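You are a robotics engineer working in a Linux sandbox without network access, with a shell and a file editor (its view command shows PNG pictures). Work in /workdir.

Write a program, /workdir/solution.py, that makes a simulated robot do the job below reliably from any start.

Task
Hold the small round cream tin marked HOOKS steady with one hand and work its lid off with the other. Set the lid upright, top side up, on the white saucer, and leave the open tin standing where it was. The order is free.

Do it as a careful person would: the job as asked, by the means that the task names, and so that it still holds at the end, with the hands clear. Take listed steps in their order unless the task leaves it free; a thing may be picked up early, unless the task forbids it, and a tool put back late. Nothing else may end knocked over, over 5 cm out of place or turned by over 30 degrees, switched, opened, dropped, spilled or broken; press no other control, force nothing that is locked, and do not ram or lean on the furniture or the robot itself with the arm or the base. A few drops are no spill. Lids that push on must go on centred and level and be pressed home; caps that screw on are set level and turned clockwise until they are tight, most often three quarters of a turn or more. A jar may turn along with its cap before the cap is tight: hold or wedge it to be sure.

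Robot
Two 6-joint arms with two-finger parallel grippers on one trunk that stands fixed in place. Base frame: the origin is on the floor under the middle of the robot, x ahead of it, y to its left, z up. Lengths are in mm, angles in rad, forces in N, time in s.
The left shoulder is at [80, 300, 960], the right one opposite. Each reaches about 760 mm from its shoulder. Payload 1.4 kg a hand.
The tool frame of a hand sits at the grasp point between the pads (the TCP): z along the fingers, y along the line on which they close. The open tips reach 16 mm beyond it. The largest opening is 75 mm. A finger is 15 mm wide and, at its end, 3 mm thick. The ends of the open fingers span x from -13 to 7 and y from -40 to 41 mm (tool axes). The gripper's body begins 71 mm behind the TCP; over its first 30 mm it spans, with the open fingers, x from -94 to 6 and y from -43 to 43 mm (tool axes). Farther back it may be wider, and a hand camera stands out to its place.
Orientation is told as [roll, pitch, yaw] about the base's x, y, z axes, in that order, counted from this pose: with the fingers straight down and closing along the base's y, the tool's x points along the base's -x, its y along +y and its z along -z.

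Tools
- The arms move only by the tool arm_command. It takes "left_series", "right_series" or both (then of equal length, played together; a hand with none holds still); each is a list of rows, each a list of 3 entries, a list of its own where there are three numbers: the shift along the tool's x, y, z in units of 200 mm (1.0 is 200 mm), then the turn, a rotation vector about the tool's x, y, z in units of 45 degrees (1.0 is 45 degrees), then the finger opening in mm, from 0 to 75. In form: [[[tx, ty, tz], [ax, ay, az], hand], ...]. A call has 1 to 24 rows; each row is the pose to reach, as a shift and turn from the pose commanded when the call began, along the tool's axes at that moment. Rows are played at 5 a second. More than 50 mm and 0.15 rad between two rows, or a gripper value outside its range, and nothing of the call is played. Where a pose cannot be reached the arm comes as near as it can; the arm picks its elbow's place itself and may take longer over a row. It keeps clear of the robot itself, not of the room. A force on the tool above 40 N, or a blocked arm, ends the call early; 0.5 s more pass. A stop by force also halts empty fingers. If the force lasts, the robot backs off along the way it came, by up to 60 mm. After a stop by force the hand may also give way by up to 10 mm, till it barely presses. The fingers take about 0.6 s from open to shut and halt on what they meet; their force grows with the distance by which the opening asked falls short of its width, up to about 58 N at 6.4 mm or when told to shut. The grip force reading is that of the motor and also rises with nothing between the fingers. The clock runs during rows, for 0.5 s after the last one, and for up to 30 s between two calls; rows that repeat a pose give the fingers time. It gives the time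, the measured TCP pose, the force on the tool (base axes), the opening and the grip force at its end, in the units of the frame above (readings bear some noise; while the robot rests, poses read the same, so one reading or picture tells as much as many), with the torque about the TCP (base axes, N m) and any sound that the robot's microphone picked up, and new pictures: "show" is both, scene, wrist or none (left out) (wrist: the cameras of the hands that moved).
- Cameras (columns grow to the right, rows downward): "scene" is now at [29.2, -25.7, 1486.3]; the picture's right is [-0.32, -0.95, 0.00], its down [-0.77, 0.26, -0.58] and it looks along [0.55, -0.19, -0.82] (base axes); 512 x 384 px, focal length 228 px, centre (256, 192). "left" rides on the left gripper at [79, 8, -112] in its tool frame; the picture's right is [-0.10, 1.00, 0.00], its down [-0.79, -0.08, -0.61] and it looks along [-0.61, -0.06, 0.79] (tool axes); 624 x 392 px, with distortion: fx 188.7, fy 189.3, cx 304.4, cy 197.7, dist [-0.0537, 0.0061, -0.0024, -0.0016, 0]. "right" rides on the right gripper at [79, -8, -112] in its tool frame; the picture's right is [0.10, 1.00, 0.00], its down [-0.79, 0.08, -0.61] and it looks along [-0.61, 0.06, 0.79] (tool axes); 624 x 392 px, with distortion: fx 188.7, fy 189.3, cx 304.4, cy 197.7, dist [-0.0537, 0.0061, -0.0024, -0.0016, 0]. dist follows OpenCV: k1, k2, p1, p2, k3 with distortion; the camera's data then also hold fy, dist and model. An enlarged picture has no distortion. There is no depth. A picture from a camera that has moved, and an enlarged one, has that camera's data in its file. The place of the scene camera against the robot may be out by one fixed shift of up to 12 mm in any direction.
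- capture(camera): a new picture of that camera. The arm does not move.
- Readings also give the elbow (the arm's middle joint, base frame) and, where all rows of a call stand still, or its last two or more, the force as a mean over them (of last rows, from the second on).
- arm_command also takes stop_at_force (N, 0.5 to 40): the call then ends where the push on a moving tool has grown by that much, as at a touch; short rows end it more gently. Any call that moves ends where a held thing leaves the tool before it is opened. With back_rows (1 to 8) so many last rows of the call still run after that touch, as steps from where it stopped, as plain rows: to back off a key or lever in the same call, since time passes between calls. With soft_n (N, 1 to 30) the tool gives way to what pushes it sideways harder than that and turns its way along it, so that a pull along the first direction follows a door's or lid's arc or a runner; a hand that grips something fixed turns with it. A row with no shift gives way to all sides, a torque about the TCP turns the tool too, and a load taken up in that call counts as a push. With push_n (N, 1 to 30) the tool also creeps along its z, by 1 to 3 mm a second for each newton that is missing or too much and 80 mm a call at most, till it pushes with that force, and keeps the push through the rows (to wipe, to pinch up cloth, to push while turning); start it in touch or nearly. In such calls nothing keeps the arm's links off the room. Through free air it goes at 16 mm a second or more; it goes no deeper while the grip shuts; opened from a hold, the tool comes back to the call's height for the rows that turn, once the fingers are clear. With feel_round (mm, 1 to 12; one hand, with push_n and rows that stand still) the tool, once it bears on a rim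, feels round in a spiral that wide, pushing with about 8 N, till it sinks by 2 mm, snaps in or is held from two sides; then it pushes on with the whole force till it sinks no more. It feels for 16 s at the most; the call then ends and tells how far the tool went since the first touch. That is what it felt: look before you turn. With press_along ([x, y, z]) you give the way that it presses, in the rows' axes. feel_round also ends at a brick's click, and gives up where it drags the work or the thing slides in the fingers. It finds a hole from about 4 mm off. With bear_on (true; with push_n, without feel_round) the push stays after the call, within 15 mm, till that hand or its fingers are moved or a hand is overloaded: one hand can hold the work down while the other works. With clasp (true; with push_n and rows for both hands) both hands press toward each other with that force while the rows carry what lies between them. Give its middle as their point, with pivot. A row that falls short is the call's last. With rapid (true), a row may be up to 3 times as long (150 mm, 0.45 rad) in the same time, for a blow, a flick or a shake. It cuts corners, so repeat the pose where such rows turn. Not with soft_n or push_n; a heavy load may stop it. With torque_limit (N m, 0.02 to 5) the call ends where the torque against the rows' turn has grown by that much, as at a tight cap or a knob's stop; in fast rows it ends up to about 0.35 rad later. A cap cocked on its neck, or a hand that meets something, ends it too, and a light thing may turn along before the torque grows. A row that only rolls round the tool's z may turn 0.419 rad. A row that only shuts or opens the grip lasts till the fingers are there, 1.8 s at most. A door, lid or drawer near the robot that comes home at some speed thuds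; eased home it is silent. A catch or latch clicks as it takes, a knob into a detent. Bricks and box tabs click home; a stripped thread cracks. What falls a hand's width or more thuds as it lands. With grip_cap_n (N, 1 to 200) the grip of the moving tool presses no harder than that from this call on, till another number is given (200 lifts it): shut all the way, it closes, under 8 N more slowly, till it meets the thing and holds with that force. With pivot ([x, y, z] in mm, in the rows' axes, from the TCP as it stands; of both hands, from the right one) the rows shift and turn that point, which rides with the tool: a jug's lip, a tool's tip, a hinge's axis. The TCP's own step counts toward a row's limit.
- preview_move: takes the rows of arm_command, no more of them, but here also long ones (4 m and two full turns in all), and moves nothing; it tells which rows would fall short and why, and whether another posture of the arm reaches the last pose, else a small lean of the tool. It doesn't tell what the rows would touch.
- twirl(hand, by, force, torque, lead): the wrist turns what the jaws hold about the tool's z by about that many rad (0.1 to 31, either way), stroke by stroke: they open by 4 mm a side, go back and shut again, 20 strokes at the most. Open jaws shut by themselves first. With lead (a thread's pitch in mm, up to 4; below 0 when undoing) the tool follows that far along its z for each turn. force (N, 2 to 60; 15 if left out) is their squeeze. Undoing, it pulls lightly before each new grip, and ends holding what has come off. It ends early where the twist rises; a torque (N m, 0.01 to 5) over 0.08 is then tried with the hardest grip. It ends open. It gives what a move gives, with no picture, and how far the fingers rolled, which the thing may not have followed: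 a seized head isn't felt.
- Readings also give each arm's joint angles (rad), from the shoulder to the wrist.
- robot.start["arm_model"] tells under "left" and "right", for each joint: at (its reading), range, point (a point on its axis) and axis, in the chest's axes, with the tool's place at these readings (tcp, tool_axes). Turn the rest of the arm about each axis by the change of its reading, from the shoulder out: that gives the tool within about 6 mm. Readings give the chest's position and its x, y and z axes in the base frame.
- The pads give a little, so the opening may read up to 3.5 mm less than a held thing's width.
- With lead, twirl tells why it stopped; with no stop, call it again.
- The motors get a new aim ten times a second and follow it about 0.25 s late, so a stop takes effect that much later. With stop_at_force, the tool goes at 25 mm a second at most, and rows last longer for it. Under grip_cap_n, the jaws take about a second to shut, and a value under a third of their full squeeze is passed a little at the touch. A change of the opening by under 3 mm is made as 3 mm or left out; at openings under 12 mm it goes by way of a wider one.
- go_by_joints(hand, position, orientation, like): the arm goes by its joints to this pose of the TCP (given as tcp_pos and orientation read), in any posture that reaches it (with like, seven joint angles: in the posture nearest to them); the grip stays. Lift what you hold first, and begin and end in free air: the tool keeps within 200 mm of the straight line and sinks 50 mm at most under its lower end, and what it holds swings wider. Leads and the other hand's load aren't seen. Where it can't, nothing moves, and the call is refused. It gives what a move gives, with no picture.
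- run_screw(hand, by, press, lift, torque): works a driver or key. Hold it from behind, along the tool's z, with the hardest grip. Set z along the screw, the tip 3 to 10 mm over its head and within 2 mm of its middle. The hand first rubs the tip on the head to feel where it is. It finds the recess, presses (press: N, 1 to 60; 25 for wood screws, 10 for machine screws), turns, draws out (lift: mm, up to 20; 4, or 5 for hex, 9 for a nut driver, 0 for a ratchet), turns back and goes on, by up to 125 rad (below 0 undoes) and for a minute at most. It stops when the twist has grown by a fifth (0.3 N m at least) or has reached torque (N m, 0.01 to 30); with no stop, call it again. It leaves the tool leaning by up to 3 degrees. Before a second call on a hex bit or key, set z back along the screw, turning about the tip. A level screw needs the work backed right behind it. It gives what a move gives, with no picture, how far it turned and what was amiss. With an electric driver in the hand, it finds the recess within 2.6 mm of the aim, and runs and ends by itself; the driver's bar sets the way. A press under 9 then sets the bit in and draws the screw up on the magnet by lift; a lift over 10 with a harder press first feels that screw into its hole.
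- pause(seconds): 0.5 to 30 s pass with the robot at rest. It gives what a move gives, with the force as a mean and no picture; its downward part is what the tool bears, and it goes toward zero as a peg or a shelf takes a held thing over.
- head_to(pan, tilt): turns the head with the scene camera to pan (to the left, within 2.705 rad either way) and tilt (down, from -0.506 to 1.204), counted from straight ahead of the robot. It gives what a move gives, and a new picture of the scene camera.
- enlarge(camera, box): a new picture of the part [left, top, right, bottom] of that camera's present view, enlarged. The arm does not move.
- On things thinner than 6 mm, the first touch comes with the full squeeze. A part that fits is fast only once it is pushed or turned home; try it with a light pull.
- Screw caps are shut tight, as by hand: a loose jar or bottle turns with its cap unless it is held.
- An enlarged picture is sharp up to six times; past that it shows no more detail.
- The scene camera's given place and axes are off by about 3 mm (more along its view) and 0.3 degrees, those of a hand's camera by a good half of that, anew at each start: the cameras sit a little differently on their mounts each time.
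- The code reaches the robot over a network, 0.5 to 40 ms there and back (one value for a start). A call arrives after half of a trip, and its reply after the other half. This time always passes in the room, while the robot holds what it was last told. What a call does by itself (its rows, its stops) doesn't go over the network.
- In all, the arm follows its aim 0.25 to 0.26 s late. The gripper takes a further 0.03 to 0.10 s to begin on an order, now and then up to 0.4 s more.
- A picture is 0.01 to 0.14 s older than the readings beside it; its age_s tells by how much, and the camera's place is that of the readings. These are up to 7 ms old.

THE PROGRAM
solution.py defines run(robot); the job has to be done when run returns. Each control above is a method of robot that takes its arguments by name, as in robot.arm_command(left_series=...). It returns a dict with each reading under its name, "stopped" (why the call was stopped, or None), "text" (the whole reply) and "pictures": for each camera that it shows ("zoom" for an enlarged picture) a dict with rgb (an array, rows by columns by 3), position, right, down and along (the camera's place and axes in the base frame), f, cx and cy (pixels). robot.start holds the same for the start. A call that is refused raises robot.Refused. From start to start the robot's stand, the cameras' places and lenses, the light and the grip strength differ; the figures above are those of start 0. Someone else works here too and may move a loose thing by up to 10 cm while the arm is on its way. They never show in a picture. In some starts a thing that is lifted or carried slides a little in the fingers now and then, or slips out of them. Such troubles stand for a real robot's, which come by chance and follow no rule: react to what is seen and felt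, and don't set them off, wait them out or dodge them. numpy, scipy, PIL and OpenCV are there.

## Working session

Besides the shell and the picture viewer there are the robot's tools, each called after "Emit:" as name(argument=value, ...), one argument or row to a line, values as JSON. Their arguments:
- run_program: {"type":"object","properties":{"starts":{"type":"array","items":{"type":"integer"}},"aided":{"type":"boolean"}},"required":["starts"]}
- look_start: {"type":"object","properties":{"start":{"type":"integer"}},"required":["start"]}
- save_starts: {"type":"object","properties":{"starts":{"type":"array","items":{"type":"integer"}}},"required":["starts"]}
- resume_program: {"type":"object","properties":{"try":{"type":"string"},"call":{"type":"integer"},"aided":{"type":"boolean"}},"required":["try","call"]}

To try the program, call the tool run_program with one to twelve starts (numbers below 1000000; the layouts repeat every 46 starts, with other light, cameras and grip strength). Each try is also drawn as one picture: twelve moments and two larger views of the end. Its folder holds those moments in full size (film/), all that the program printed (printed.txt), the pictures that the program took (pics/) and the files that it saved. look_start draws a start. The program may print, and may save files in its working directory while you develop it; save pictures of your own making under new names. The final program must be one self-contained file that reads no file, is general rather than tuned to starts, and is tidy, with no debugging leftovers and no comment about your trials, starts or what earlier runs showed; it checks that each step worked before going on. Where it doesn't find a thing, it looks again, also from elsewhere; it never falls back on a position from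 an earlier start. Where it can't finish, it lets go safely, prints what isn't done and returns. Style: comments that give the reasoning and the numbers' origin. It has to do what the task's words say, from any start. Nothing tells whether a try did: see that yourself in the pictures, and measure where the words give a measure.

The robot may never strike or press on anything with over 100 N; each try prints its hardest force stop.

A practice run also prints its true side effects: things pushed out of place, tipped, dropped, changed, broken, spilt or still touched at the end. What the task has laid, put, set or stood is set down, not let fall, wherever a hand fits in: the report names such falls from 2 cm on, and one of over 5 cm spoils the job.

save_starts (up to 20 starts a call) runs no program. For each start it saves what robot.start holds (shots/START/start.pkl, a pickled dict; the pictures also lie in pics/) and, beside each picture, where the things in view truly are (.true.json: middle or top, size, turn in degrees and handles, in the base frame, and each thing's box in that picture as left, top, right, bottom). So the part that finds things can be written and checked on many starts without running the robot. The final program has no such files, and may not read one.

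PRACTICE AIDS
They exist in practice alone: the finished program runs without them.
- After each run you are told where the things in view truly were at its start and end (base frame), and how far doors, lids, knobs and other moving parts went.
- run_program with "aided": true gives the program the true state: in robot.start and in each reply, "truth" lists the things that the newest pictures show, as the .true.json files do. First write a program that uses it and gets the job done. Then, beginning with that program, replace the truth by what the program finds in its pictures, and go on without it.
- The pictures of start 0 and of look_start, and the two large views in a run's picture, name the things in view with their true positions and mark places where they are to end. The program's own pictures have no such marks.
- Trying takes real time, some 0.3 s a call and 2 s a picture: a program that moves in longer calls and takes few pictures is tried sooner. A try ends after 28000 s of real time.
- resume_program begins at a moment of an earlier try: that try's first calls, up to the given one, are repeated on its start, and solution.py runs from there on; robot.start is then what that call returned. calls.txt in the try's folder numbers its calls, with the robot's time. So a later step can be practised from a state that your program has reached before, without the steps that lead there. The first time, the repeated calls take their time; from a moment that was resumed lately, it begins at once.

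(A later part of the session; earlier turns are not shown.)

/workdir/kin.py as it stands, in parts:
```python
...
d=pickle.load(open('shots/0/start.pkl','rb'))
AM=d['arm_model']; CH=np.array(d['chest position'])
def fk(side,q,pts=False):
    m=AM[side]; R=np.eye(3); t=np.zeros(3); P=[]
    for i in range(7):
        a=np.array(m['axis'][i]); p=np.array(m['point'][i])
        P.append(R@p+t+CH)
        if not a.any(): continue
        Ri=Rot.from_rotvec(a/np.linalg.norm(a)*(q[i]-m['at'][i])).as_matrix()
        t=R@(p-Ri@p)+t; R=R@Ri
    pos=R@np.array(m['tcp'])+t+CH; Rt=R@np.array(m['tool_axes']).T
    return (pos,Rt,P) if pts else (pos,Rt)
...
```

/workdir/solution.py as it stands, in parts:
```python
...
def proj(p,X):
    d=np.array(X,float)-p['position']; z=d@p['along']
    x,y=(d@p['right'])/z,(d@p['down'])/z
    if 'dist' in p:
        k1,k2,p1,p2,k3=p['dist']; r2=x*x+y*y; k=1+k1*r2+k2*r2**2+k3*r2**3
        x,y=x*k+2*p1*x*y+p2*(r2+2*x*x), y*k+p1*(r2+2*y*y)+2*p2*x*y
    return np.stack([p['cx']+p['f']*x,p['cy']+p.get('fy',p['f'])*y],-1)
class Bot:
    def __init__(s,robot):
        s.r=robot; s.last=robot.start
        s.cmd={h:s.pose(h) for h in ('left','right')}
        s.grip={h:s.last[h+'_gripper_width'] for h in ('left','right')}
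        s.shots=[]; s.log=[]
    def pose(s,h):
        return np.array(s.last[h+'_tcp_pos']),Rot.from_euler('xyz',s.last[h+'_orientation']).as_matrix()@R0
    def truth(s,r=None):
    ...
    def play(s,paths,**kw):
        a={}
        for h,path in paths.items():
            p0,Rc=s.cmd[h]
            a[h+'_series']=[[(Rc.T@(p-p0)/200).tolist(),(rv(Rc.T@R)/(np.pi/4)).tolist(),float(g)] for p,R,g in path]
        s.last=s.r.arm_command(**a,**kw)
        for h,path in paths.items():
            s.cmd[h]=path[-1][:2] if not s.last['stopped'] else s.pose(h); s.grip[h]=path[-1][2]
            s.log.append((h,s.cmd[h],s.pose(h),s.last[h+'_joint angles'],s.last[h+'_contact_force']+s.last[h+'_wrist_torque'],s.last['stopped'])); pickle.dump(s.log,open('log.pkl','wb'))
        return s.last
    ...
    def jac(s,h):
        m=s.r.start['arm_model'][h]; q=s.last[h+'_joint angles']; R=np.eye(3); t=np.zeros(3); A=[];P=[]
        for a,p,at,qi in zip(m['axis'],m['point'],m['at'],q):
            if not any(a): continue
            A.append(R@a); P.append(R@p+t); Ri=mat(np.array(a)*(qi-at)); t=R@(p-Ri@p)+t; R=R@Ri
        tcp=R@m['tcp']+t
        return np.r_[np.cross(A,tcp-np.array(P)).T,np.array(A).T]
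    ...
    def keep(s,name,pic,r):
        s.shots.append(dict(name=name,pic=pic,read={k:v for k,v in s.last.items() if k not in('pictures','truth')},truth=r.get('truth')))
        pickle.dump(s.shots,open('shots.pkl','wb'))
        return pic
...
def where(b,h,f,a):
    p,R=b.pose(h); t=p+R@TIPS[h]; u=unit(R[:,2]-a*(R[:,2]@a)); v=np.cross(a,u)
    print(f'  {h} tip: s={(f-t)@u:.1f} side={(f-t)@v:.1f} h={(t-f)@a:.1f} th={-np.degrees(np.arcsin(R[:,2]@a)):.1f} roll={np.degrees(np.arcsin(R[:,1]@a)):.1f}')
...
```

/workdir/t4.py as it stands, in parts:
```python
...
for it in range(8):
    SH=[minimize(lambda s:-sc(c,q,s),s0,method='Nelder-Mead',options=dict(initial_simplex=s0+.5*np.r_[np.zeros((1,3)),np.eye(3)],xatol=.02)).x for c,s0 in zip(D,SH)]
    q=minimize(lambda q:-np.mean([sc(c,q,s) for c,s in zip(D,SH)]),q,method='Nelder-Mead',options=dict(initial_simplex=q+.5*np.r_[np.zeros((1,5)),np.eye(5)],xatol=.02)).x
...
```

```bash
cd /workdir && cat > sol.py <<'E'
from collections import namedtuple

import cv2
import numpy as np
from scipy.optimize import least_squares, minimize
from scipy.spatial.transform import Rotation

UP = np.array([0.0, 0.0, 1.0])
BENCH_Z = 860.0
BENCH_MIDDLE = np.array([640.0, -100.0, BENCH_Z])
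BENCH_HALF = (160, 340, 20)
WORK_SPOT = np.array([550.0, 20.0, BENCH_Z])

CLOSED_TIN = ((35.5, 0, 42), (39, 42, 55))
OPEN_TIN = ((35.5, 0, 51),)
LID = ((39, 0, 13),)
TIN_TOP = ((39, 55, 55),)
SAUCER = ((69.5, 14.5, 14.5),)
LID_SEAT = 42
SAUCER_WELL = 4

Seen = namedtuple('Seen', 'foot axis')
Grip = namedtuple('Grip', 'shape short height widths')
PINCH_TIN = Grip(CLOSED_TIN, 13, 48, (66, 74))
PINCH_LID = Grip(LID, 13, 11, (66, 74))
CARRY_BODY = Grip(OPEN_TIN, 5, 38, (62, 72))
HOLD_BODY = Grip(CLOSED_TIN, 7, 17, (61, 70))
Stance = namedtuple('Stance', 'hand azimuth pitch flipped', defaults=(False,))
PULLER = Stance('right', 80, 40)
HOLDER = Stance('left', -90, 52, True)
HANDS = ('left', 'right')
OPEN, SHUT = 75.0, 0.0

FINGER_OUTLINE = np.array([[6, 43.6, 0], [6, 40.7, 16], [6, 37.8, 16], [-5, 37.8, 16], [-19.3, 37.8, 0]])
FRICTION = np.array([3, 8, 7, 6, 3.5, 2]) * 1e-3


class Setback(Exception):
    """A step did not work; the job goes on from a fresh look."""


# ---------------------------------------------------------------- geometry

def unit(v):
    return v / np.linalg.norm(v, axis=-1, keepdims=True)


def turn(vector):
    return Rotation.from_rotvec(vector).as_matrix()


def turn_vector(matrix):
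    return Rotation.from_matrix(matrix).as_rotvec()


def heading(azimuth):
    return np.array([np.cos(np.radians(azimuth)), np.sin(np.radians(azimuth)), 0.0])


def tool_axes(azimuth, pitch, flipped=False):
    z = heading(azimuth) * np.cos(np.radians(pitch)) - UP * np.sin(np.radians(pitch))
    y = heading(azimuth + (-90 if flipped else 90))
    return np.column_stack([np.cross(y, z), y, z])


def grip_pose(stance, thing, short, height):
    lean = turn(np.cross(UP, thing.axis))
    axes = lean @ tool_axes(stance.azimuth, stance.pitch, stance.flipped)
    corner = [6, 0, 16] if stance.flipped else [-5, 0, 16]
    return thing.foot + lean @ (height * UP - short * heading(stance.azimuth)) - axes @ corner, axes


# ------------------------------------------------------------------ vision

def project(picture, points):
    d = points - picture['position']
    across = np.stack([d @ picture['right'], d @ picture['down']], -1)
    return picture['f'] * across / (d @ picture['along'])[..., None] + [picture['cx'], picture['cy']]


def pixel_size(picture, point):
    return (point - picture['position']) @ picture['along'] / picture['f']


def sample(image, uv):
    grid = (uv - 0.5).astype(np.float32).reshape(-1, uv.shape[-2], 2)
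    values = cv2.remap(image, grid[..., 0], grid[..., 1], cv2.INTER_LINEAR, borderMode=cv2.BORDER_REPLICATE)
    return values.reshape(uv.shape[:-1] + image.shape[2:])


def normals(picture, points, tangents):
    uv = project(picture, points)
    return uv, unit(project(picture, points + 0.1 * tangents) - uv)[..., ::-1] * [-1, 1]


def outline(picture, shape, foot, axis, n=24):
    foot = foot[..., None, :]
    to_eye = picture['position'] - foot
    eye_height = to_eye @ axis
    toward = to_eye - eye_height[..., None] * axis
    distance = np.linalg.norm(toward, axis=-1)
    toward = toward / distance[..., None]
    aside = np.cross(axis, toward)
    points, tangents = [], []

    def add(radius, z, angle, upright=False):
        c, s = np.cos(angle)[..., None], np.sin(angle)[..., None]
        points.append(foot + radius * (c * toward + s * aside) + np.asarray(z)[..., None] * axis)
        tangents.append(np.broadcast_to(axis, points[-1].shape) if upright else c * aside - s * toward)

    for (radius, low, high), above in zip(shape, shape[1:] + (None,)):
        if high == low:
            continue
        limit = np.arccos(np.minimum(radius / distance, 0.99))
        add(radius, low, limit * np.linspace(-0.9, 0.9, n))
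        if above:
            high = high - np.maximum(eye_height - high, 0) / distance * np.sqrt(above[0] ** 2 - radius ** 2)
        count = max(3, n * (shape[0][2] - low) // 70)
        for side in (-1, 1):
            add(radius, low + (high - low) * np.arange(1, count + 1) / (count + 1), side * limit + np.zeros(count), True)
    add(shape[-1][0], shape[-1][2], (np.arange(2 * n) + 0.5) * np.pi / n)
    return normals(picture, np.concatenate(points, -2), np.concatenate(tangents, -2))


def colours(picture, blur):
    log = np.log(cv2.GaussianBlur(picture['rgb'].astype(np.float32), (0, 0), blur) + 12)
    return np.dstack([log.mean(2), 4 * (log[..., 0] - log[..., 1]), 2 * (log[..., 1] - log[..., 2])])


def edge_maps(picture, blur):
    image = colours(picture, blur)
    gx, gy = (cv2.Sobel(image, -1, dx, 1 - dx) * blur / 8 for dx in (1, 0))
    strength = np.stack([np.linalg.norm(gx * np.cos(a) + gy * np.sin(a), axis=2) for a in np.arange(12) * np.pi / 12])
    strength = np.maximum(strength - 1.5 * np.roll(strength, 6, 0), 0)
    return np.pad(strength / (strength + 0.03), ((0, 0), (1, 1), (1, 1)))


def search(picture, shape, near, half):
    pixel = pixel_size(picture, near.foot)
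    grain = max(1.2 * pixel, 1.0)
    maps = edge_maps(picture, grain / pixel)
    ray = near.foot - picture['position']
    across = unit(np.cross(ray, picture['down']))
    frame = np.array([across, np.cross(unit(ray), across), unit(ray)])
    steps = 1.5 * grain, 1.5 * grain, 0.035 * np.linalg.norm(ray)
    ranges = [np.arange(-(e // s), e // s + 1) * s for e, s in zip(np.abs(frame) @ half, steps)]
    offsets = np.stack(np.meshgrid(*ranges), -1).reshape(-1, 3) @ frame
    feet = near.foot + offsets[(np.abs(offsets) <= half).all(1)]
    scores = []
    for part in np.array_split(feet, len(feet) // 4000 + 1):
        uv, normal = outline(picture, shape, part, near.axis, 12)
        direction = np.round(np.arctan2(normal[..., 1], normal[..., 0]) * 12 / np.pi).astype(int) % 12
        pixels = np.clip(uv + 1, 0, np.array(maps.shape[:0:-1]) - 1).astype(int)
        scores.append(maps[direction, pixels[..., 1], pixels[..., 0]].mean(1))
    return feet[np.concatenate(scores).argmax()]


def refine(picture, shape, guess, lean):
    pixel = pixel_size(picture, guess.foot)
    blur = max(0.8, 0.3 / pixel)
    image = colours(picture, blur)
    first = unit(np.cross(guess.axis, heading(0)))
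    tilts = np.array([first, np.cross(guess.axis, first)])
    middle = shape[-1][2] / 2

    def pose(x):
        axis = unit(guess.axis + x[3:] @ tilts)
        return Seen(guess.foot + x[:3] + middle * (guess.axis - axis), axis)

    x = np.zeros(5)
    for width in (4, 3, 2, 1.3, 1):
        window = max(width / pixel, 2.0)
        shifts, step = np.linspace(-1.5 * window, 1.5 * window, 41, retstep=True)
        uv, normal = outline(picture, shape, *pose(x))
        lines = uv[:, None] + shifts[:, None] * normal[:, None]
        beside = max(0.5, 0.5 / pixel) * normal[:, None, ::-1] * [1, -1]
        profile = np.mean([sample(image, lines + k * beside) for k in range(-2, 3)], 0)
        slope = np.linalg.norm(np.gradient(profile, axis=1), axis=2) / step
        peak = (slope[:, 1:-1] >= slope[:, 2:]) & (slope[:, 1:-1] >= slope[:, :-2])
        merit = np.sqrt(slope[:, 1:-1]) * peak * np.exp(-0.85 * (shifts[1:-1] / window) ** 2)
        best = merit.argmax(1) + 1
        before, top, after = (slope[np.arange(len(uv)), best + k] for k in (-1, 0, 1))
        found = shifts[best] + step * (before - after) / 2 / np.minimum(before - 2 * top + after, -1e-9)
        edges = uv + found[:, None] * normal
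        inside = ((uv > 2) & (uv < np.array(image.shape[1::-1]) - 2)).all(1)
        finger = profile[..., 0].min(1) < np.median(profile[:, 20, 0]) - 0.75
        weight = top * blur / (top * blur + 0.012) * (merit.max(1) > 0) * inside * ~finger
        scatter = max(0.25 * width, 0.4 * pixel)

        def misses(x):
            return ((outline(picture, shape, *pose(x))[0] - edges) * normal).sum(1) * pixel

        def cost(x):
            miss = misses(x) / scatter
            return np.r_[weight * np.sign(miss) * np.sqrt(np.log1p(miss ** 2)), x[3:] / lean]

        x = least_squares(cost, x, x_scale=[1, 1, 1, 0.02, 0.02], max_nfev=15).x
    return pose(x), np.mean((np.abs(misses(x)) < max(0.5, 0.8 * pixel)) & (weight > 0.4))


def finger_shift(picture, position, axes):
    red = np.log(cv2.GaussianBlur(picture['rgb'][..., 0].astype(np.float32), (0, 0), 1.5) + 12)
    sides = np.diff(FINGER_OUTLINE, axis=0)
    points = np.concatenate([FINGER_OUTLINE[:-1] + t * sides for t in np.linspace(0.1, 0.9, 8)])
    tangents = np.tile(sides, (8, 1))
    points = position + np.r_[points, points * [1, -1, 1]] @ axes.T
    normal = normals(picture, points, np.r_[tangents, tangents * [-1, 1, -1]] @ axes.T)[1]

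    def contrast(shift):
        uv = project(picture, points + (shift @ axes.T)[..., None, :])
        return (sample(red, uv + 2 * normal) - sample(red, uv - 2 * normal)).mean(-1)

    grid = np.stack(np.meshgrid(*[np.arange(-8, 8.1, 0.8)] * 3), -1).reshape(-1, 3)
    start = grid[contrast(grid).argmax()]
    simplex = start + np.r_[np.zeros((1, 3)), 0.5 * np.eye(3)]
    best = minimize(lambda s: -contrast(s), start, method='Nelder-Mead', options={'initial_simplex': simplex, 'xatol': 0.02})
    return best.x if -best.fun > 0.3 else np.zeros(3)


# ------------------------------------------------------------------- robot

class Rig:
    def __init__(self, robot):
        self.robot = robot
        self.reading = robot.start
        self.aim = {hand: self.pose(hand) for hand in HANDS}
        self.opening = {hand: OPEN for hand in HANDS}
        self.mount = {}
        for hand in HANDS:
            position, axes = self.pose(hand)
            camera = dict(robot.start['pictures'][hand])
            camera['position'] = camera['position'] - position
            camera.update({key: axes.T @ camera[key] for key in ('position', 'right', 'down', 'along')})
            self.mount[hand] = camera
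        self.camera_error = {hand: np.zeros(3) for hand in HANDS}
        self.head = robot.start['pictures']['scene']

    def pose(self, hand):
        axes = Rotation.from_euler('xyz', self.reading[hand + '_orientation']).as_matrix() @ np.diag([-1.0, 1, -1])
        return np.array(self.reading[hand + '_tcp_pos']), axes

    def width(self, hand):
        return self.reading[hand + '_gripper_width']

    def joints(self, hand):
        return np.array(self.reading[hand + '_joint angles'])

    def kinematics(self, hand, joints):
        model = self.robot.start['arm_model'][hand]
        axes, origin = np.eye(3), np.array(self.reading['chest position'])
        hinges, points = [], []
        for hinge, point, at, angle in zip(model['axis'], model['point'], model['at'], joints):
            if any(hinge):
                hinges.append(axes @ hinge)
                points.append(axes @ point + origin)
                axes = axes @ turn(np.array(hinge) * (angle - at))
                origin = points[-1] - axes @ point
        tcp = axes @ model['tcp'] + origin
        jacobian = np.vstack([np.cross(hinges, tcp - np.array(points)).T, np.array(hinges).T])
        return tcp, axes @ np.array(model['tool_axes']).T, jacobian

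    def reaches(self, hand, position, axes):
        model = self.robot.start['arm_model'][hand]
        limits = np.array(model['range'])
        free = limits[:, 1] > limits[:, 0]
        joints = np.array(model['at'])

        def miss(angles):
            joints[free] = angles
            tcp, tool, _ = self.kinematics(hand, joints)
            return np.r_[tcp - position, 300 * turn_vector(tool @ axes.T)]

        return least_squares(miss, joints[free], bounds=limits[free].T + [[0.03], [-0.03]]).cost < 0.5

    def move(self, goals, step=30.0, hold=0):
        legs = {}
        for hand, (position, axes) in goals.items():
            start, start_axes = self.aim[hand]
            legs[hand] = start, start_axes, position - start, turn_vector(axes @ start_axes.T)
        count = max(max(np.linalg.norm(leg[2]) / step, np.linalg.norm(leg[3]) / min(0.1, step / 200)) for leg in legs.values())
        shares = np.r_[np.linspace(0, 1, int(count) + 2)[1:], np.ones(hold)]
        for first in range(0, len(shares), 24):
            series = {}
            for hand, (start, start_axes, shift, swing) in legs.items():
                base, base_axes = self.aim[hand]
                poses = [(start + t * shift, turn(t * swing) @ start_axes) for t in shares[first:first + 24]]
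                series[hand + '_series'] = [[(base_axes.T @ (p - base) / 200).tolist(),
                                             (turn_vector(base_axes.T @ r) / (np.pi / 4)).tolist(),
                                             self.opening[hand]] for p, r in poses]
                self.aim[hand] = poses[-1]
            self.reading = self.robot.arm_command(**series)
            if self.reading['stopped'] or 'out of reach' in self.reading['text']:
                self.aim.update({hand: self.pose(hand) for hand in goals})
                raise Setback(f"a move ended early ({self.reading['stopped'] or 'out of reach'})")

    def set_jaws(self, hand, opening):
        self.opening[hand] = opening
        self.move({hand: self.aim[hand]}, hold=4)

    def go(self, hand, position, axes, step=12.0, tolerance=1.2):
        self.move({hand: (position, axes)}, step)
        for _ in range(10):
            now, now_axes = self.pose(hand)
            error = np.r_[position - now, turn_vector(axes @ now_axes.T)]
            if np.linalg.norm(error * [1, 1, 0.5, 50, 50, 50]) < tolerance:
                break
            aim, aim_axes = self.aim[hand]
            jacobian = self.kinematics(hand, self.joints(hand))[2]
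            missing = np.linalg.solve(jacobian, error)
            lead = np.linalg.solve(jacobian, np.r_[aim - now, turn_vector(aim_axes @ now_axes.T)])
            matters = np.abs(missing) * np.maximum(np.linalg.norm(jacobian[:3], axis=0), 100) > 0.4 * tolerance
            lead = np.where(matters, np.sign(missing) * np.maximum(FRICTION, np.sign(missing) * lead), lead)
            change = jacobian @ (missing + lead)
            self.move({hand: (now + change[:3], turn(change[3:]) @ now_axes)})

    def jump(self, hand, position, axes):
        orientation = Rotation.from_matrix(axes @ np.diag([-1.0, 1, -1])).as_euler('xyz')
        self.reading = self.robot.go_by_joints(hand=hand, position=position.tolist(), orientation=orientation.tolist(),
                                               like=self.joints(hand).tolist())
        self.aim[hand] = position, axes

    def turn_head(self, pan):
        self.reading = self.robot.head_to(pan=pan, tilt=0.8)
        self.head = self.reading['pictures']['scene']

    def picture(self, camera, middle, half):
        view = self.head
        if camera in HANDS:
            position, axes = self.pose(camera)
            view = dict(self.mount[camera])
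            view.update({key: axes @ view[key] for key in ('position', 'right', 'down', 'along')})
            view['position'] = view['position'] + position
        corners = middle + np.stack(np.meshgrid(*[(-1, 1)] * 3), -1).reshape(-1, 3) * half
        corners += np.maximum(20 - (corners - view['position']) @ view['along'], 0)[:, None] * view['along']
        size = np.array(view['rgb'].shape[1::-1])
        uv = np.clip(project(view, corners), 0, size)
        span = size * max((np.ptp(uv, axis=0) / size).max(), 1 / 6)
        corner = np.clip((uv.min(0) + uv.max(0) - span) / 2, 0, size - span)
        box = np.r_[corner, corner + span].astype(int).tolist()
        picture = self.robot.enlarge(camera=camera, box=box)['pictures']['zoom']
        if camera in HANDS:
            picture['position'] = picture['position'] - axes @ self.camera_error[camera]
        return picture

    def calibrate(self, hand):
        position, axes = self.pose(hand)
        picture = self.picture(hand, position + axes @ [-5, 0, 8], np.abs(axes) @ [12, 46, 12])
        self.camera_error[hand] = finger_shift(picture, position, axes)

    def look(self, camera, shape, near, half=(12, 12, 12), lean=0.003):
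        radius, height = shape[-1][0], shape[-1][2]
        extent = np.array([radius, radius, height / 2])
        picture = self.picture(camera, near.foot + UP * height / 2, 0.8 * (extent + half))
        guess = Seen(search(picture, shape, near, half), near.axis)
        if pixel_size(picture, guess.foot) > 0.8:
            picture = self.picture(camera, guess.foot + UP * height / 2, extent + 5)
        seen, share = refine(picture, shape, guess, lean)
        return seen if share > 0.45 else None


# --------------------------------------------------------------------- job

class Job:
    def __init__(self, robot):
        self.rig = Rig(robot)
        self.held = {}
        self.level = {hand: UP for hand in HANDS}
        self.home = None
        self.home_stance = None
        self.tin_stance = None

    def park(self, *hands):
        side = {'left': 1, 'right': -1}
        goals = {h: (np.array([480.0, 470 * side[h], BENCH_Z + 140]), tool_axes(22 * side[h], 70)) for h in hands}
        self.rig.move(goals, 40)
        for hand in hands:
            self.rig.jump(hand, *goals[hand])

    def find(self, shape):
        return self.rig.look('scene', shape, Seen(BENCH_MIDDLE, UP), BENCH_HALF)

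    def expect(self, hand, shape, near, *args, **kwargs):
        seen = self.rig.look(hand, shape, near, *args, **kwargs)
        if seen is None:
            raise Setback(f'the {hand} camera does not see the thing where it should be')
        return seen

    def stance_for(self, foot, grip, hands=('right', 'left'), azimuth=None):
        for pitch in (40, 36, 32, 28):
            for hand in hands:
                shoulder = self.rig.robot.start['arm_model'][hand]['point'][0]
                outward = np.degrees(np.arctan2(foot[1] - shoulder[1], foot[0] - shoulder[0]))
                stance = Stance(hand, outward if azimuth is None else azimuth, pitch)
                if self.rig.reaches(hand, *grip_pose(stance, Seen(foot, UP), grip.short - 10, grip.height + 35)):
                    return stance
        raise Setback('no hand reaches there')

    def take(self, stance, grip, foot):
        rig, hand = self.rig, stance.hand
        thing = Seen(np.r_[foot[:2], max(foot[2], BENCH_Z)], UP)
        above = grip_pose(stance, thing, grip.short + 80, max(grip.height + 62, 90))
        rig.move({hand: above}, 40)
        thing = self.expect(hand, grip.shape, thing, (40, 40, 25), 0.1)
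        rig.go(hand, *grip_pose(stance, thing, grip.short + 55, grip.height + 28), tolerance=4)
        thing = self.expect(hand, grip.shape, thing, lean=0.1)
        shape = TIN_TOP if stance.flipped else grip.shape
        rig.go(hand, *grip_pose(stance, thing, grip.short + 20, grip.height + 2), tolerance=2)
        thing = self.expect(hand, shape, thing)
        for _ in range(3):
            rig.go(hand, *grip_pose(stance, thing, grip.short, grip.height), 8)
            thing = self.expect(hand, shape, thing)
            miss = grip_pose(stance, thing, grip.short, grip.height)[0] - rig.pose(hand)[0]
            if np.linalg.norm(miss * [1, 1, 0.5]) < 2.2:
                break
        rig.set_jaws(hand, SHUT)
        if not grip.widths[0] < rig.width(hand) < grip.widths[1]:
            raise Setback(f'the {hand} jaws shut to {rig.width(hand)} mm')
        self.note_hold(hand, self.expect(hand, shape, thing))
        return thing

    def note_hold(self, hand, thing):
        position, axes = self.rig.pose(hand)
        self.held[hand] = Seen(axes.T @ (thing.foot - position), axes.T @ thing.axis)

    def in_hand(self, hand):
        position, axes = self.rig.pose(hand)
        return Seen(position + axes @ self.held[hand].foot, axes @ self.held[hand].axis)

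    def carry_pose(self, stance, place, above=0):
        held = self.held[stance.hand]
        axes = grip_pose(stance, place, 0, 0)[1]
        axes = turn(np.cross(axes @ held.axis, place.axis)) @ axes
        return place.foot + above * UP - axes @ held.foot, axes

    def check_hold(self, hand, shape):
        if self.rig.width(hand) < 55:
            raise Setback(f'the {hand} hand has lost its hold')
        self.note_hold(hand, self.expect(hand, shape, self.in_hand(hand), lean=0.02))

    def lift(self, hand, by):
        position, axes = self.rig.pose(hand)
        self.rig.go(hand, position + by * UP, axes, 6, 4)

    def set_down(self, stance, shape, place):
        rig, hand = self.rig, stance.hand
        self.check_hold(hand, shape)
        rig.go(hand, *self.carry_pose(stance, place, 10), 6, 2)
        goal, stalled = self.carry_pose(stance, place)[0], 0
        for _ in range(14):
            before = rig.pose(hand)[0][2]
            rig.move({hand: (rig.aim[hand][0] - 4 * UP, rig.aim[hand][1])})
            now = rig.pose(hand)[0][2]
            stalled = stalled + 1 if before - now < 1.2 else 0
            if stalled >= (3 if now < goal[2] + 6 else 6):
                return
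        raise Setback('found nothing to set the load on')

    def release(self, hand):
        rig = self.rig
        position, axes = rig.pose(hand)
        rig.move({hand: (position, axes)}, 6)
        rig.set_jaws(hand, OPEN)
        self.held.pop(hand, None)
        back = -unit(axes[:, 2] * [1, 1, 0])
        rig.move({hand: (position + 30 * back + 20 * UP, axes)}, 8)
        rig.move({hand: (position + 80 * back + 65 * UP, axes)}, 20)

    def pull_lid(self):
        rig = self.rig
        rest = {hand: rig.pose(hand) for hand in HANDS}
        for _ in range(24):
            goals = {}
            for hand, rise in (('left', -7), ('right', 7)):
                (now, now_axes), (aim, aim_axes) = rig.pose(hand), rig.aim[hand]
                drift = (rest[hand][0] - now) * [1, 1, hand == 'left']
                goals[hand] = aim + 0.8 * drift + rise * UP, turn(0.8 * turn_vector(rest[hand][1] @ now_axes.T)) @ aim_axes
            rig.move(goals, 6)
            parted = (rig.pose('right')[0] - rest['right'][0] - rig.pose('left')[0] + rest['left'][0])[2]
            if parted > 12:
                break
        else:
            raise Setback('the lid does not give')
        rig.move({'left': rest['left'], 'right': (rest['right'][0] + max(parted, 25) * UP, rest['right'][1])}, 10)

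    def lay_lid(self, stance, saucer, bench):
        rig, hand = self.rig, stance.hand
        place = Seen(np.r_[saucer.foot[:2], bench.foot[2]], bench.axis)
        stance = self.stance_for(place.foot, PINCH_LID, (hand,))
        rig.go(hand, *self.carry_pose(stance, place, 42), 20, 4)
        place = self.expect(hand, SAUCER, place, (125, 125, 12))
        stance = self.stance_for(place.foot, PINCH_LID, (hand,))
        rig.go(hand, *self.carry_pose(stance, place, 40), 12, 4)
        place = self.expect(hand, SAUCER, place, lean=0.03)
        self.set_down(stance, LID, Seen(place.foot + SAUCER_WELL * UP, place.axis))
        self.release(hand)

    def run(self):
        rig = self.rig
        rig.turn_head(0)
        self.park(*HANDS)
        for hand in HANDS:
            rig.calibrate(hand)
        tin, saucer = self.find(CLOSED_TIN), self.find(SAUCER)
        stance = self.stance_for(tin.foot, PINCH_TIN)
        home = self.take(stance, PINCH_TIN, tin.foot)
        self.lift('right', 22)
        work = Seen(np.r_[WORK_SPOT[:2], home.foot[2]], home.axis)
        rig.go('right', *self.carry_pose(PULLER, work, 22), 14, 4)
        self.set_down(PULLER, CLOSED_TIN, work)
        work = self.in_hand('right')
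        self.take(HOLDER, HOLD_BODY, WORK_SPOT)
        self.pull_lid()
        foot, axis = self.held['right']
        self.held['right'] = Seen(foot + LID_SEAT * axis, axis)
        self.check_hold('right', LID)
        position, axes = rig.pose('right')
        rig.move({'right': (rig.aim['right'][0] - 85 * heading(PULLER.azimuth), rig.aim['right'][1])}, 14)
        self.lay_lid(PULLER, saucer, work)
        self.release('left')
        self.park(*HANDS)
        body = self.find(OPEN_TIN)
        self.take(PULLER, CARRY_BODY, body.foot)
        self.lift('right', 22)
        rig.go('right', *self.carry_pose(stance, home, 22), 14, 4)
        self.set_down(stance, OPEN_TIN, home)
        self.release('right')
        self.park('right')
        self.find(OPEN_TIN), self.find(LID)


def run(robot):
    Job(robot).run()
E
cat > dbg.py <<'E'

# ---- debugging hooks
import pickle, traceback
np.set_printoptions(precision=1,suppress=True,linewidth=200)
LOG=open('log.txt','w'); SHOTS=[]; STATE={}
def L(*a): print(*a,file=LOG); LOG.flush()
NAMES={v:k for k,v in list(globals().items()) if k in('CLOSED_TIN','OPEN_TIN','LID','TIN_TOP','SAUCER')}
class Spy:
    def __init__(s,r): s.r=r; s.start=r.start; s.Refused=r.Refused; s.n=0
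    def __getattr__(s,k):
        def f(**kw):
            r=getattr(s.r,k)(**kw); s.n+=1; STATE['n']=s.n
            if 'time' in r: STATE['t']=r['time']
            if k=='enlarge': STATE['truth']=r.get('truth')
            x=[l for l in r['text'].split('\n') if not l.startswith(('left_','right_','chest','head pan','time:','left joints','right joints'))]
            if k in('arm_command','go_by_joints') and (x or r['stopped']): L('   !!',s.n,STATE.get('t'),r['stopped'],x)
            return r
        return f
def tru():
    return ' '.join(f"{t['name'][-6:]}{np.array(t['centre'])}y{t['yaw']:.0f}t{t['tilt']}" for t in STATE.get('truth') or [] if 'tin' in t['name'] or 'saucer' in t['name'])
def st(r,h):
    p,R=r.pose(h); c,Rc=r.aim[h]
    return f"{h[0]} p={p} p-aim={p-c} rot={np.degrees(turn_vector(R@Rc.T))} F={np.array(r.reading[h+'_contact_force'])} w={r.width(h)} g={r.reading[h+'_grasp_force']}"
def wrap(o,name,after,before=None):
    f=o[name] if isinstance(o,dict) else getattr(o,name)
    def g(*a,**k):
        n=STATE.get('n',0)
        if before: before(*a,**k)
        try: r=f(*a,**k)
        except Setback as e: L('   xx',name,e); raise
        STATE['dn']=STATE.get('n',0)-n; after(r,*a,**k); return r
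    if isinstance(o,dict): o[name]=g
    else: setattr(o,name,g)
def keep(r,pic,shape,guess,lean):
    SHOTS.append(dict(name=NAMES[shape],pic=pic,guess=tuple(guess),seen=tuple(r[0]),share=r[1],truth=STATE.get('truth'),t=STATE.get('t'),n=STATE['n'],search=STATE.get('search')))
    STATE['fit']=f"#{len(SHOTS)-1} {NAMES[shape]} {r[0].foot} ax{np.degrees(r[0].axis[:2])} q={r[1]:.2f}"
def keeps(r,pic,shape,near,half): STATE['search']=dict(pic=pic,near=tuple(near),half=half)
wrap(globals(),'refine',keep); wrap(globals(),'search',keeps)
wrap(Rig,'look',lambda r,s,cam,*a,**k: L('  look',STATE['n'],cam,STATE.get('fit'),'' if r else 'NONE','|',tru()))
wrap(Rig,'go',lambda r,s,h,p,R,*a,**k: L('  go',STATE['n'],STATE['t'],f"n={STATE['dn']} err={p-s.pose(h)[0]} {np.degrees(turn_vector(R@s.pose(h)[1].T))}",st(s,h)))
wrap(Rig,'jump',lambda r,s,h,*a: L('  jump',STATE['n'],st(s,h)))
wrap(Rig,'set_jaws',lambda r,s,h,*a: L('  jaws',STATE['n'],st(s,h)))
wrap(Rig,'calibrate',lambda r,s,h: L('calib',h,s.camera_error[h]))
def mv(r,s,goals,*a,**k):
    if STATE.get('v'): L('    mv',STATE['n'],' | '.join(st(s,h) for h in goals))
wrap(Rig,'move',mv)
def nh(r,s,h,thing):
    p,R=s.rig.pose(h); t=p+R@([6,0,16] if R[2,0]>0 else [-5,0,16]); f,a=thing; u=unit(R[:,2]-a*(R[:,2]@a))
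    L(f'  held {h} s={(f-t)@u:.1f} side={(f-t)@np.cross(a,u):.1f} h={(t-f)@a:.1f} th={-np.degrees(np.arcsin(R[:,2]@a)):.1f} roll={np.degrees(np.arcsin(R[:,1]@a)):.1f} w={s.rig.width(h)}')
wrap(Job,'note_hold',nh)
for nm in ('take','set_down','pull_lid','release','lay_lid','lift','park'):
    def b(*a,nm=nm,**k): L(nm.upper(),STATE.get('n'),STATE.get('t'),[tuple(np.round(x[1:3])) for x in a[1:] if isinstance(x,Stance)]); STATE['v']=nm in('pull_lid','set_down')
    def af(r,s,*a,nm=nm,**k):
        STATE['v']=False
        if nm=='pull_lid': print('pull calls',STATE['dn'])
    wrap(Job,nm,af,b)
_run=run
def run(robot):
    try: _run(Spy(robot))
    except Exception as e: L(traceback.format_exc()); print('EXC',repr(e))
    finally: pickle.dump(SHOTS,open('shots.pkl','wb'))
E
cat sol.py dbg.py > solution.py
```

```text
(no output)
```

Emit:
run_program(
  starts=[0],
  aided=true,
)

```text
start 0: the program ran to its end; ended at 37 s after 43 calls; force stops 0; side effects: tin/cap is still touched; picture: runs/013_start0/film.png
truly, at the start (base frame, mm): tin middle [670.0, 0.0, 886.0], turned -90.0 degrees; pink-rimmed saucer middle [630.0, -200.0, 868.0], turned -90.0 degrees; marker pen middle [780.0, -310.0, 869.0], turned -82.0 degrees; tin lid middle [670.0, 0.0, 908.0], turned -90.0 degrees; contents card middle [805.0, -170.0, 860.0], turned -90.0 degrees; wrapped bundle middle [830.0, 350.0, 888.0], turned -80.0 degrees; rabbit figurine middle [809.0, 471.0, 910.0], turned 160.0 degrees
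truly, at the end (base frame, mm): tin middle [553.0, 23.0, 886.0], turned -36.0 degrees; tin lid middle [552.0, 23.0, 909.0], turned -36.0 degrees; pink-rimmed saucer middle [630.0, -200.0, 868.0], turned -90.0 degrees; rubber stamp middle [790.0, -20.0, 898.0], turned -90.0 degrees; contents card middle [805.0, -170.0, 860.0], turned -90.0 degrees; small parcel middle [832.0, 160.0, 905.0], turned -90.0 degrees; ink pad middle [875.0, -30.0, 866.0], turned -90.0 degrees; rabbit figurine middle [809.0, 471.0, 910.0], turned 160.0 degrees; wrapped bundle middle [830.0, 350.0, 888.0], turned -80.0 degrees; teacup middle [811.0, 581.0, 891.0], turned 110.0 degrees; marker pen middle [780.0, -310.0, 869.0], turned -82.0 degrees; parcel scale tare key middle [960.0, 90.0, 895.0], slid to -0.0 (shut 0.0, open 3.0)
truly, parts that move: parcel scale tare key slides from 0 (shut) to 3 (open) mm: -0 at the start, -0 to -0 on the way, -0 at the end; label dial turns from 0 (shut) to 180 (open) degrees: 0 at the start, 0 to 0 on the way, 0 at the end; label printer print key slides from 0 (shut) to 3 (open) mm: -0 at the start, -0 to -0 on the way, -0 at the end
EXC Setback('a move ended early (out of reach)')
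```

```bash
cd /workdir && cat runs/013_start0/log.txt | cut -c1-230
```

```text
PARK 1 1.3 []
  jump 3 l p=[ 479.4  470.  1002.1] p-aim=[-0.6  0.   2.1] rot=[ 0.4 -0.3 -0.4] F=[-5.4 -2.6 -3.3] w=75.0 g=0.0
  jump 4 r p=[ 478.8 -470.4 1002.4] p-aim=[-1.2 -0.4  2.4] rot=[-0.7 -0.   0.3] F=[-5.4  2.3 -3.5] w=75.0 g=0.1
calib left [-0.4 -1.3 -1. ]
calib right [ 0.5 -0.3  1.6]
  look 8 scene #0 CLOSED_TIN [677.5  -0.4 863. ] ax[ 0.1 -0.2] q=0.84  | tin[670.   0. 886.]y-90t0 saucer[ 630. -200.  868.]y-90t0
  look 10 scene #1 SAUCER [ 622.6 -197.1  877.3] ax[-0.4  0.2] q=0.69  | tin[670.   0. 886.]y-90t0 saucer[ 630. -200.  868.]y-90t0
TAKE 10 4.5 [(np.float64(26.0), np.float64(36.0))]
  look 12 right #2 CLOSED_TIN [674.2  -2.7 852.7] ax[0.4 2.7] q=0.90  | tin[670.   0. 886.]y-90t0 in lid[670.   0. 908.]y-90t0 saucer[ 630. -200.  868.]y-90t0
  go 14 11.1 n=2 err=[-1.9 -0.1 -1.2] [-0.1  0.1 -0.1] r p=[601.1 -35.4 937.3] p-aim=[-1.5 -2.8  2.4] rot=[ 0.4  0.2 -0.2] F=[-5.2 -3.3 -0.3] w=75.0 g=0.1
  look 15 right #3 CLOSED_TIN [673.   -0.2 854.4] ax[0.3 2.7] q=0.93  | tin[670.   0. 886.]y-90t0 in lid[670.   0. 908.]y-90t0 saucer[ 630. -200.  868.]y-90t0
  go 17 13.4 n=2 err=[-0.7  0.4  0.6] [-0.1 -0.1 -0.2] r p=[630.  -19.3 910.3] p-aim=[ 0.7 -2.2  4.1] rot=[ 0.4 -0.3  0.3] F=[-7.2 -5.3 -0.9] w=75.0 g=0.1
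  look 18 right #4 CLOSED_TIN [673.1   1.1 855.8] ax[0.2 2.7] q=0.91  | tin[670.   0. 886.]y-90t0 in lid[670.   0. 908.]y-90t0 saucer[ 630. -200.  868.]y-90t0
  go 23 17.9 n=5 err=[ 0.5 -0.6  0.5] [ 0.2 -0.1  0.1] r p=[646.8  -8.4 909.3] p-aim=[ 0.4 -2.7  4.3] rot=[-0.3 -0.6 -0.5] F=[-5.  -2.6 -0.9] w=75.0 g=0.1
  look 24 right #5 CLOSED_TIN [673.    1.3 856.9] ax[0.2 2.7] q=0.77  | tin[670.   0. 886.]y-90t0 in lid[670.   0. 908.]y-90t0 saucer[ 630. -200.  868.]y-90t0
  jaws 25 r p=[646.8  -8.  909.3] p-aim=[ 0.4 -2.3  4.3] rot=[-0.2 -0.4 -0.3] F=[-4.6 -2.9  0.3] w=70.2 g=57.6
  look 26 right #6 CLOSED_TIN [672.5   2.8 856.8] ax[0.3 2.7] q=0.77  | tin[669.   2. 886.]y-90t0 in lid[670.   2. 908.]y-90t0 saucer[ 630. -200.  868.]y-90t0
  held right s=13.2 side=0.5 h=46.4 th=36.2 roll=-0.0 w=70.2
LIFT 26 19.9 []
  go 28 22.4 n=2 err=[0.3 0.3 0.8] [ 0.3 -0.3 -0. ] r p=[646.5  -8.3 930.5] p-aim=[ -3.4  -3.3 -12.7] rot=[-1.   1.8 -0.1] F=[ 7.5  2.3 -0.3] w=70.2 g=57.7
  go 30 26.6 n=2 err=[-0.4  0.5 -3.9] [ 0.2  0.1 -0.1] r p=[546.   -6.8 935.9] p-aim=[-3.2 -1.3 -3.3] rot=[-1.   0.7 -0.3] F=[-13.1  -3.6  -3.1] w=70.2 g=57.4
SET_DOWN 30 26.6 [(np.int64(80), np.int64(40))]
  look 31 right #7 CLOSED_TIN [550.   20.3 882.7] ax[0.1 3.4] q=0.75  | tin[546.  20. 913.]y-37t2 in lid[546.  20. 935.]y-37t2 saucer[ 630. -200.  868.]y-90t0
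  held right s=14.5 side=1.1 h=46.2 th=35.8 roll=-0.1 w=70.2
    mv 32 r p=[542.9  -8.5 916. ] p-aim=[-3.  -0.8 -3.7] rot=[-0.8  0.6 -0.1] F=[-2.2 -0.7  0.1] w=70.2 g=57.0
    mv 33 r p=[544.1  -8.7 916.9] p-aim=[-5.  -1.9 -6.8] rot=[-1.4  1.2 -0.3] F=[-5.9 -2.2 -3.1] w=70.2 g=57.1
    mv 34 r p=[547.3  -7.6 921.2] p-aim=[-3.6 -1.8 -5.3] rot=[-1.   1.  -0.2] F=[-1.6 -0.3 -0.8] w=70.2 g=57.5
  go 34 29.7 n=3 err=[-1.4 -0.1 -1.5] [-0.4  0.2 -0.1] r p=[547.3  -7.6 921.2] p-aim=[-3.6 -1.8 -5.3] rot=[-1.   1.  -0.2] F=[-1.6 -0.3 -0.8] w=70.2 g=57.5
    mv 35 r p=[549.1  -6.9 921.5] p-aim=[-1.8 -1.1 -1. ] rot=[-0.7  0.4 -0.2] F=[0.6 1.  0.5] w=70.2 g=57.6
    mv 36 r p=[548.4  -6.9 917.3] p-aim=[-2.5 -1.1 -1.2] rot=[-0.7  0.5 -0.1] F=[-1.9 -0.9  1.1] w=70.2 g=57.3
    mv 37 r p=[549.3  -6.9 916.2] p-aim=[-1.6 -1.1  1.7] rot=[-0.7  0.2 -0.3] F=[-1.3 -0.4  1.4] w=70.2 g=57.1
    mv 38 r p=[548.3  -7.3 912.2] p-aim=[-2.6 -1.5  1.7] rot=[-0.6  0.3 -0.2] F=[-0.3 -0.4  1. ] w=70.2 g=57.4
    mv 39 r p=[549.6  -6.8 909.2] p-aim=[-1.3 -1.   2.7] rot=[-0.6  0.1 -0.2] F=[-0.4  0.3  1.1] w=70.2 g=57.4
    mv 40 r p=[550.4  -6.1 908.6] p-aim=[-0.5 -0.3  6.1] rot=[-0.3 -0.2 -0.1] F=[ 0.9 -0.5  2.2] w=70.2 g=57.6
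    mv 41 r p=[550.7  -5.1 907.8] p-aim=[-0.2  0.7  9.3] rot=[ 0.2 -0.4 -0. ] F=[-3.2 -2.1  2.4] w=70.2 g=57.0
    mv 42 r p=[551.7  -3.  908.3] p-aim=[ 0.8  2.8 13.8] rot=[ 0.8 -0.9  0.4] F=[6.  1.2 4.4] w=70.2 g=57.3
TAKE 42 35.5 [(np.int64(-90), np.int64(52))]
   !! 43 37.0 None ['left hand out of reach, approached as far as the arm can: row 5 (row 5: joint 4 at its end (1 is at the shoulder); short by 23.0 mm and 0.105 rad)']
   xx move a move ended early (out of reach)
   xx take a move ended early (out of reach)
Traceback (most recent call last):
  File "solution.py", line 591, in run
    try: _run(Spy(robot))
         ~~~~^^^^^^^^^^^^
  File "solution.py", line 532, in run
    Job(robot).run()
    ~~~~~~~~~~~~~~^^
  File "solution.py", line 511, in run
    self.take(HOLDER, HOLD_BODY, WORK_SPOT)
    ~~~~~~~~~^^^^^^^^^^^^^^^^^^^^^^^^^^^^^^
  File "solution.py", line 561, in g
    try: r=f(*a,**k)
           ~^^^^^^^^
  File "solution.py", line 402, in take
    rig.move({hand: above}, 40)
    ~~~~~~~~^^^^^^^^^^^^^^^^^^^
  File "solution.py", line 561, in g
    try: r=f(*a,**k)
           ~^^^^^^^^
  File "solution.py", line 294, in move
    raise Setback(f"a move ended early ({self.reading['stopped'] or 'out of reach'})")
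<run_path>.Setback: a move ended early (out of reach)
```

```bash
cd /workdir && python3 - <<'E'
s=open('sol.py').read()
a=s.index("    def stance_for("); b=s.index("    def note_hold(")
s=s[:a]+'''    def stance_for(self, thing, grip, hands, azimuth=None, pitches=(40, 37, 34, 31, 28)):
        for pitch in pitches:
            for hand in hands:
                shoulder = self.rig.robot.start['arm_model'][hand]['point'][0]
                outward = np.degrees(np.arctan2(thing.foot[1] - shoulder[1], thing.foot[0] - shoulder[0]))
                stance = Stance(hand, outward if azimuth is None else azimuth, pitch)
                if self.rig.reaches(hand, *grip_pose(stance, thing, grip.short - 10, grip.height + 35)):
                    return stance
        raise Setback('no hand reaches there')

    def take(self, stance, grip, thing):
        rig, hand = self.rig, stance.hand
        rig.jump(hand, *grip_pose(stance, thing, grip.short + 80, max(grip.height + 62, 90)))
        thing = self.expect(hand, grip.shape, thing, (40, 40, 25), 0.1)
        rig.go(hand, *grip_pose(stance, thing, grip.short + 55, grip.height + 28), tolerance=4)
        thing = self.expect(hand, grip.shape, thing, lean=0.1)
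        shape = TIN_TOP if stance.flipped else grip.shape
        rig.go(hand, *grip_pose(stance, thing, grip.short + 20, grip.height + 2), tolerance=2)
        thing = self.expect(hand, shape, thing)
        for _ in range(3):
            rig.go(hand, *grip_pose(stance, thing, grip.short, grip.height), 8)
            thing = self.expect(hand, shape, thing)
            miss = grip_pose(stance, thing, grip.short, grip.height)[0] - rig.pose(hand)[0]
            if np.linalg.norm(miss * [1, 1, 0.5]) < 2.2:
                break
        rig.set_jaws(hand, SHUT)
        if not grip.widths[0] < rig.width(hand) < grip.widths[1]:
            raise Setback(f'the {hand} jaws shut to {rig.width(hand)} mm')
        self.note_hold(hand, self.expect(hand, shape, thing))
        return thing

'''+s[b:]
a=s.index("    def lay_lid("); b=s.index("def run(robot)")
s=s[:a]+'''    def lay_lid(self, hand, saucer, bench):
        rig = self.rig
        place = Seen(np.r_[saucer.foot[:2], bench.foot[2]], bench.axis)
        stance = self.stance_for(place, PINCH_LID, (hand,))
        rig.go(hand, *self.carry_pose(stance, place, 42), 20, 4)
        place = self.expect(hand, SAUCER, place, (125, 125, 12))
        stance = self.stance_for(place, PINCH_LID, (hand,))
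        rig.go(hand, *self.carry_pose(stance, place, 40), 12, 4)
        place = self.expect(hand, SAUCER, place, lean=0.03)
        self.set_down(stance, LID, Seen(place.foot + SAUCER_WELL * UP, place.axis))
        self.release(hand)

    def carry(self, stance, shape, place):
        self.lift(stance.hand, 22)
        self.rig.go(stance.hand, *self.carry_pose(stance, place, 22), 14, 4)
        self.set_down(stance, shape, place)
        self.release(stance.hand)

    def run(self):
        rig = self.rig
        rig.turn_head(0)
        self.park(*HANDS)
        for hand in HANDS:
            rig.calibrate(hand)
        tin, saucer = self.find(CLOSED_TIN), self.find(SAUCER)
        stance = self.stance_for(tin, PINCH_TIN, ('right',))
        home = self.take(stance, PINCH_TIN, tin)
        self.carry(PULLER, CLOSED_TIN, Seen(np.r_[WORK_SPOT[:2], home.foot[2]], home.axis))
        self.park('right')
        tin, saucer = self.find(CLOSED_TIN), self.find(SAUCER)
        self.take(HOLDER, HOLD_BODY, tin)
        work = self.take(PULLER, PINCH_TIN, tin)
        self.pull_lid()
        foot, axis = self.held['right']
        self.held['right'] = Seen(foot + LID_SEAT * axis, axis)
        self.check_hold('right', LID)
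        rig.move({'right': (rig.aim['right'][0] - 85 * heading(PULLER.azimuth), rig.aim['right'][1])}, 14)
        self.lay_lid('right', saucer, work)
        self.release('left')
        self.park(*HANDS)
        body = self.find(OPEN_TIN)
        self.take(PULLER._replace(pitch=stance.pitch), CARRY_BODY, body)
        self.carry(stance, OPEN_TIN, home)
        self.park('right')
        self.find(OPEN_TIN), self.find(LID)


'''+s[b:]
s=s.replace("""        self.rig.move(goals, 40)
        for hand in hands:
            self.rig.jump""","""        for hand in hands:
            self.rig.jump""")
s=s.replace("""        return self.rig.look('scene', shape, Seen(BENCH_MIDDLE, UP), BENCH_HALF)
""","""        seen = self.rig.look('scene', shape, Seen(BENCH_MIDDLE, UP), BENCH_HALF)
        ray = seen.foot - self.rig.head['position']
        return Seen(seen.foot + ray * (BENCH_Z - seen.foot[2]) / ray[2], UP)
""")
s=s.replace("Grip(OPEN_TIN, 5, 38","Grip(OPEN_TIN, 5, 41")
open('sol.py','w').write(s)
E
sed -i "s/\[tuple(np.round(x\[1:3\])) for/[(round(float(x[1])),x[2]) for/" dbg.py; cat sol.py dbg.py > solution.py
```

```text
(no output)
```

Emit:
run_program(
  starts=[0],
  aided=true,
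)

```text
start 0: the program ran to its end; ended at 41 s after 49 calls; force stops 0; side effects: none; picture: runs/014_start0/film.png
truly, at the start (base frame, mm): tin middle [670.0, 0.0, 886.0], turned -90.0 degrees; pink-rimmed saucer middle [630.0, -200.0, 868.0], turned -90.0 degrees; marker pen middle [780.0, -310.0, 869.0], turned -82.0 degrees; tin lid middle [670.0, 0.0, 908.0], turned -90.0 degrees; contents card middle [805.0, -170.0, 860.0], turned -90.0 degrees; wrapped bundle middle [830.0, 350.0, 888.0], turned -80.0 degrees; rabbit figurine middle [809.0, 471.0, 910.0], turned 160.0 degrees
truly, at the end (base frame, mm): tin middle [554.0, 23.0, 886.0], turned -36.0 degrees; tin lid middle [554.0, 23.0, 908.0], turned -36.0 degrees; rubber stamp middle [790.0, -20.0, 898.0], turned -90.0 degrees; small parcel middle [832.0, 160.0, 905.0], turned -90.0 degrees; pink-rimmed saucer middle [630.0, -200.0, 868.0], turned -90.0 degrees; marker pen middle [780.0, -310.0, 869.0], turned -82.0 degrees; ink pad middle [875.0, -30.0, 866.0], turned -90.0 degrees; wrapped bundle middle [830.0, 350.0, 888.0], turned -80.0 degrees; contents card middle [805.0, -170.0, 860.0], turned -90.0 degrees; hardware pouch middle [850.0, -468.0, 865.0]; parcel scale tare key middle [960.0, 90.0, 895.0], slid to -0.0 (shut 0.0, open 3.0); rabbit figurine middle [809.0, 471.0, 910.0], turned 160.0 degrees
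truly, parts that move: parcel scale tare key slides from 0 (shut) to 3 (open) mm: -0 at the start, -0 to -0 on the way, -0 at the end; label dial turns from 0 (shut) to 180 (open) degrees: 0 at the start, 0 to 0 on the way, 0 at the end; label printer print key slides from 0 (shut) to 3 (open) mm: -0 at the start, -0 to -0 on the way, -0 at the end
EXC Setback('the left camera does not see the thing where it should be')
```

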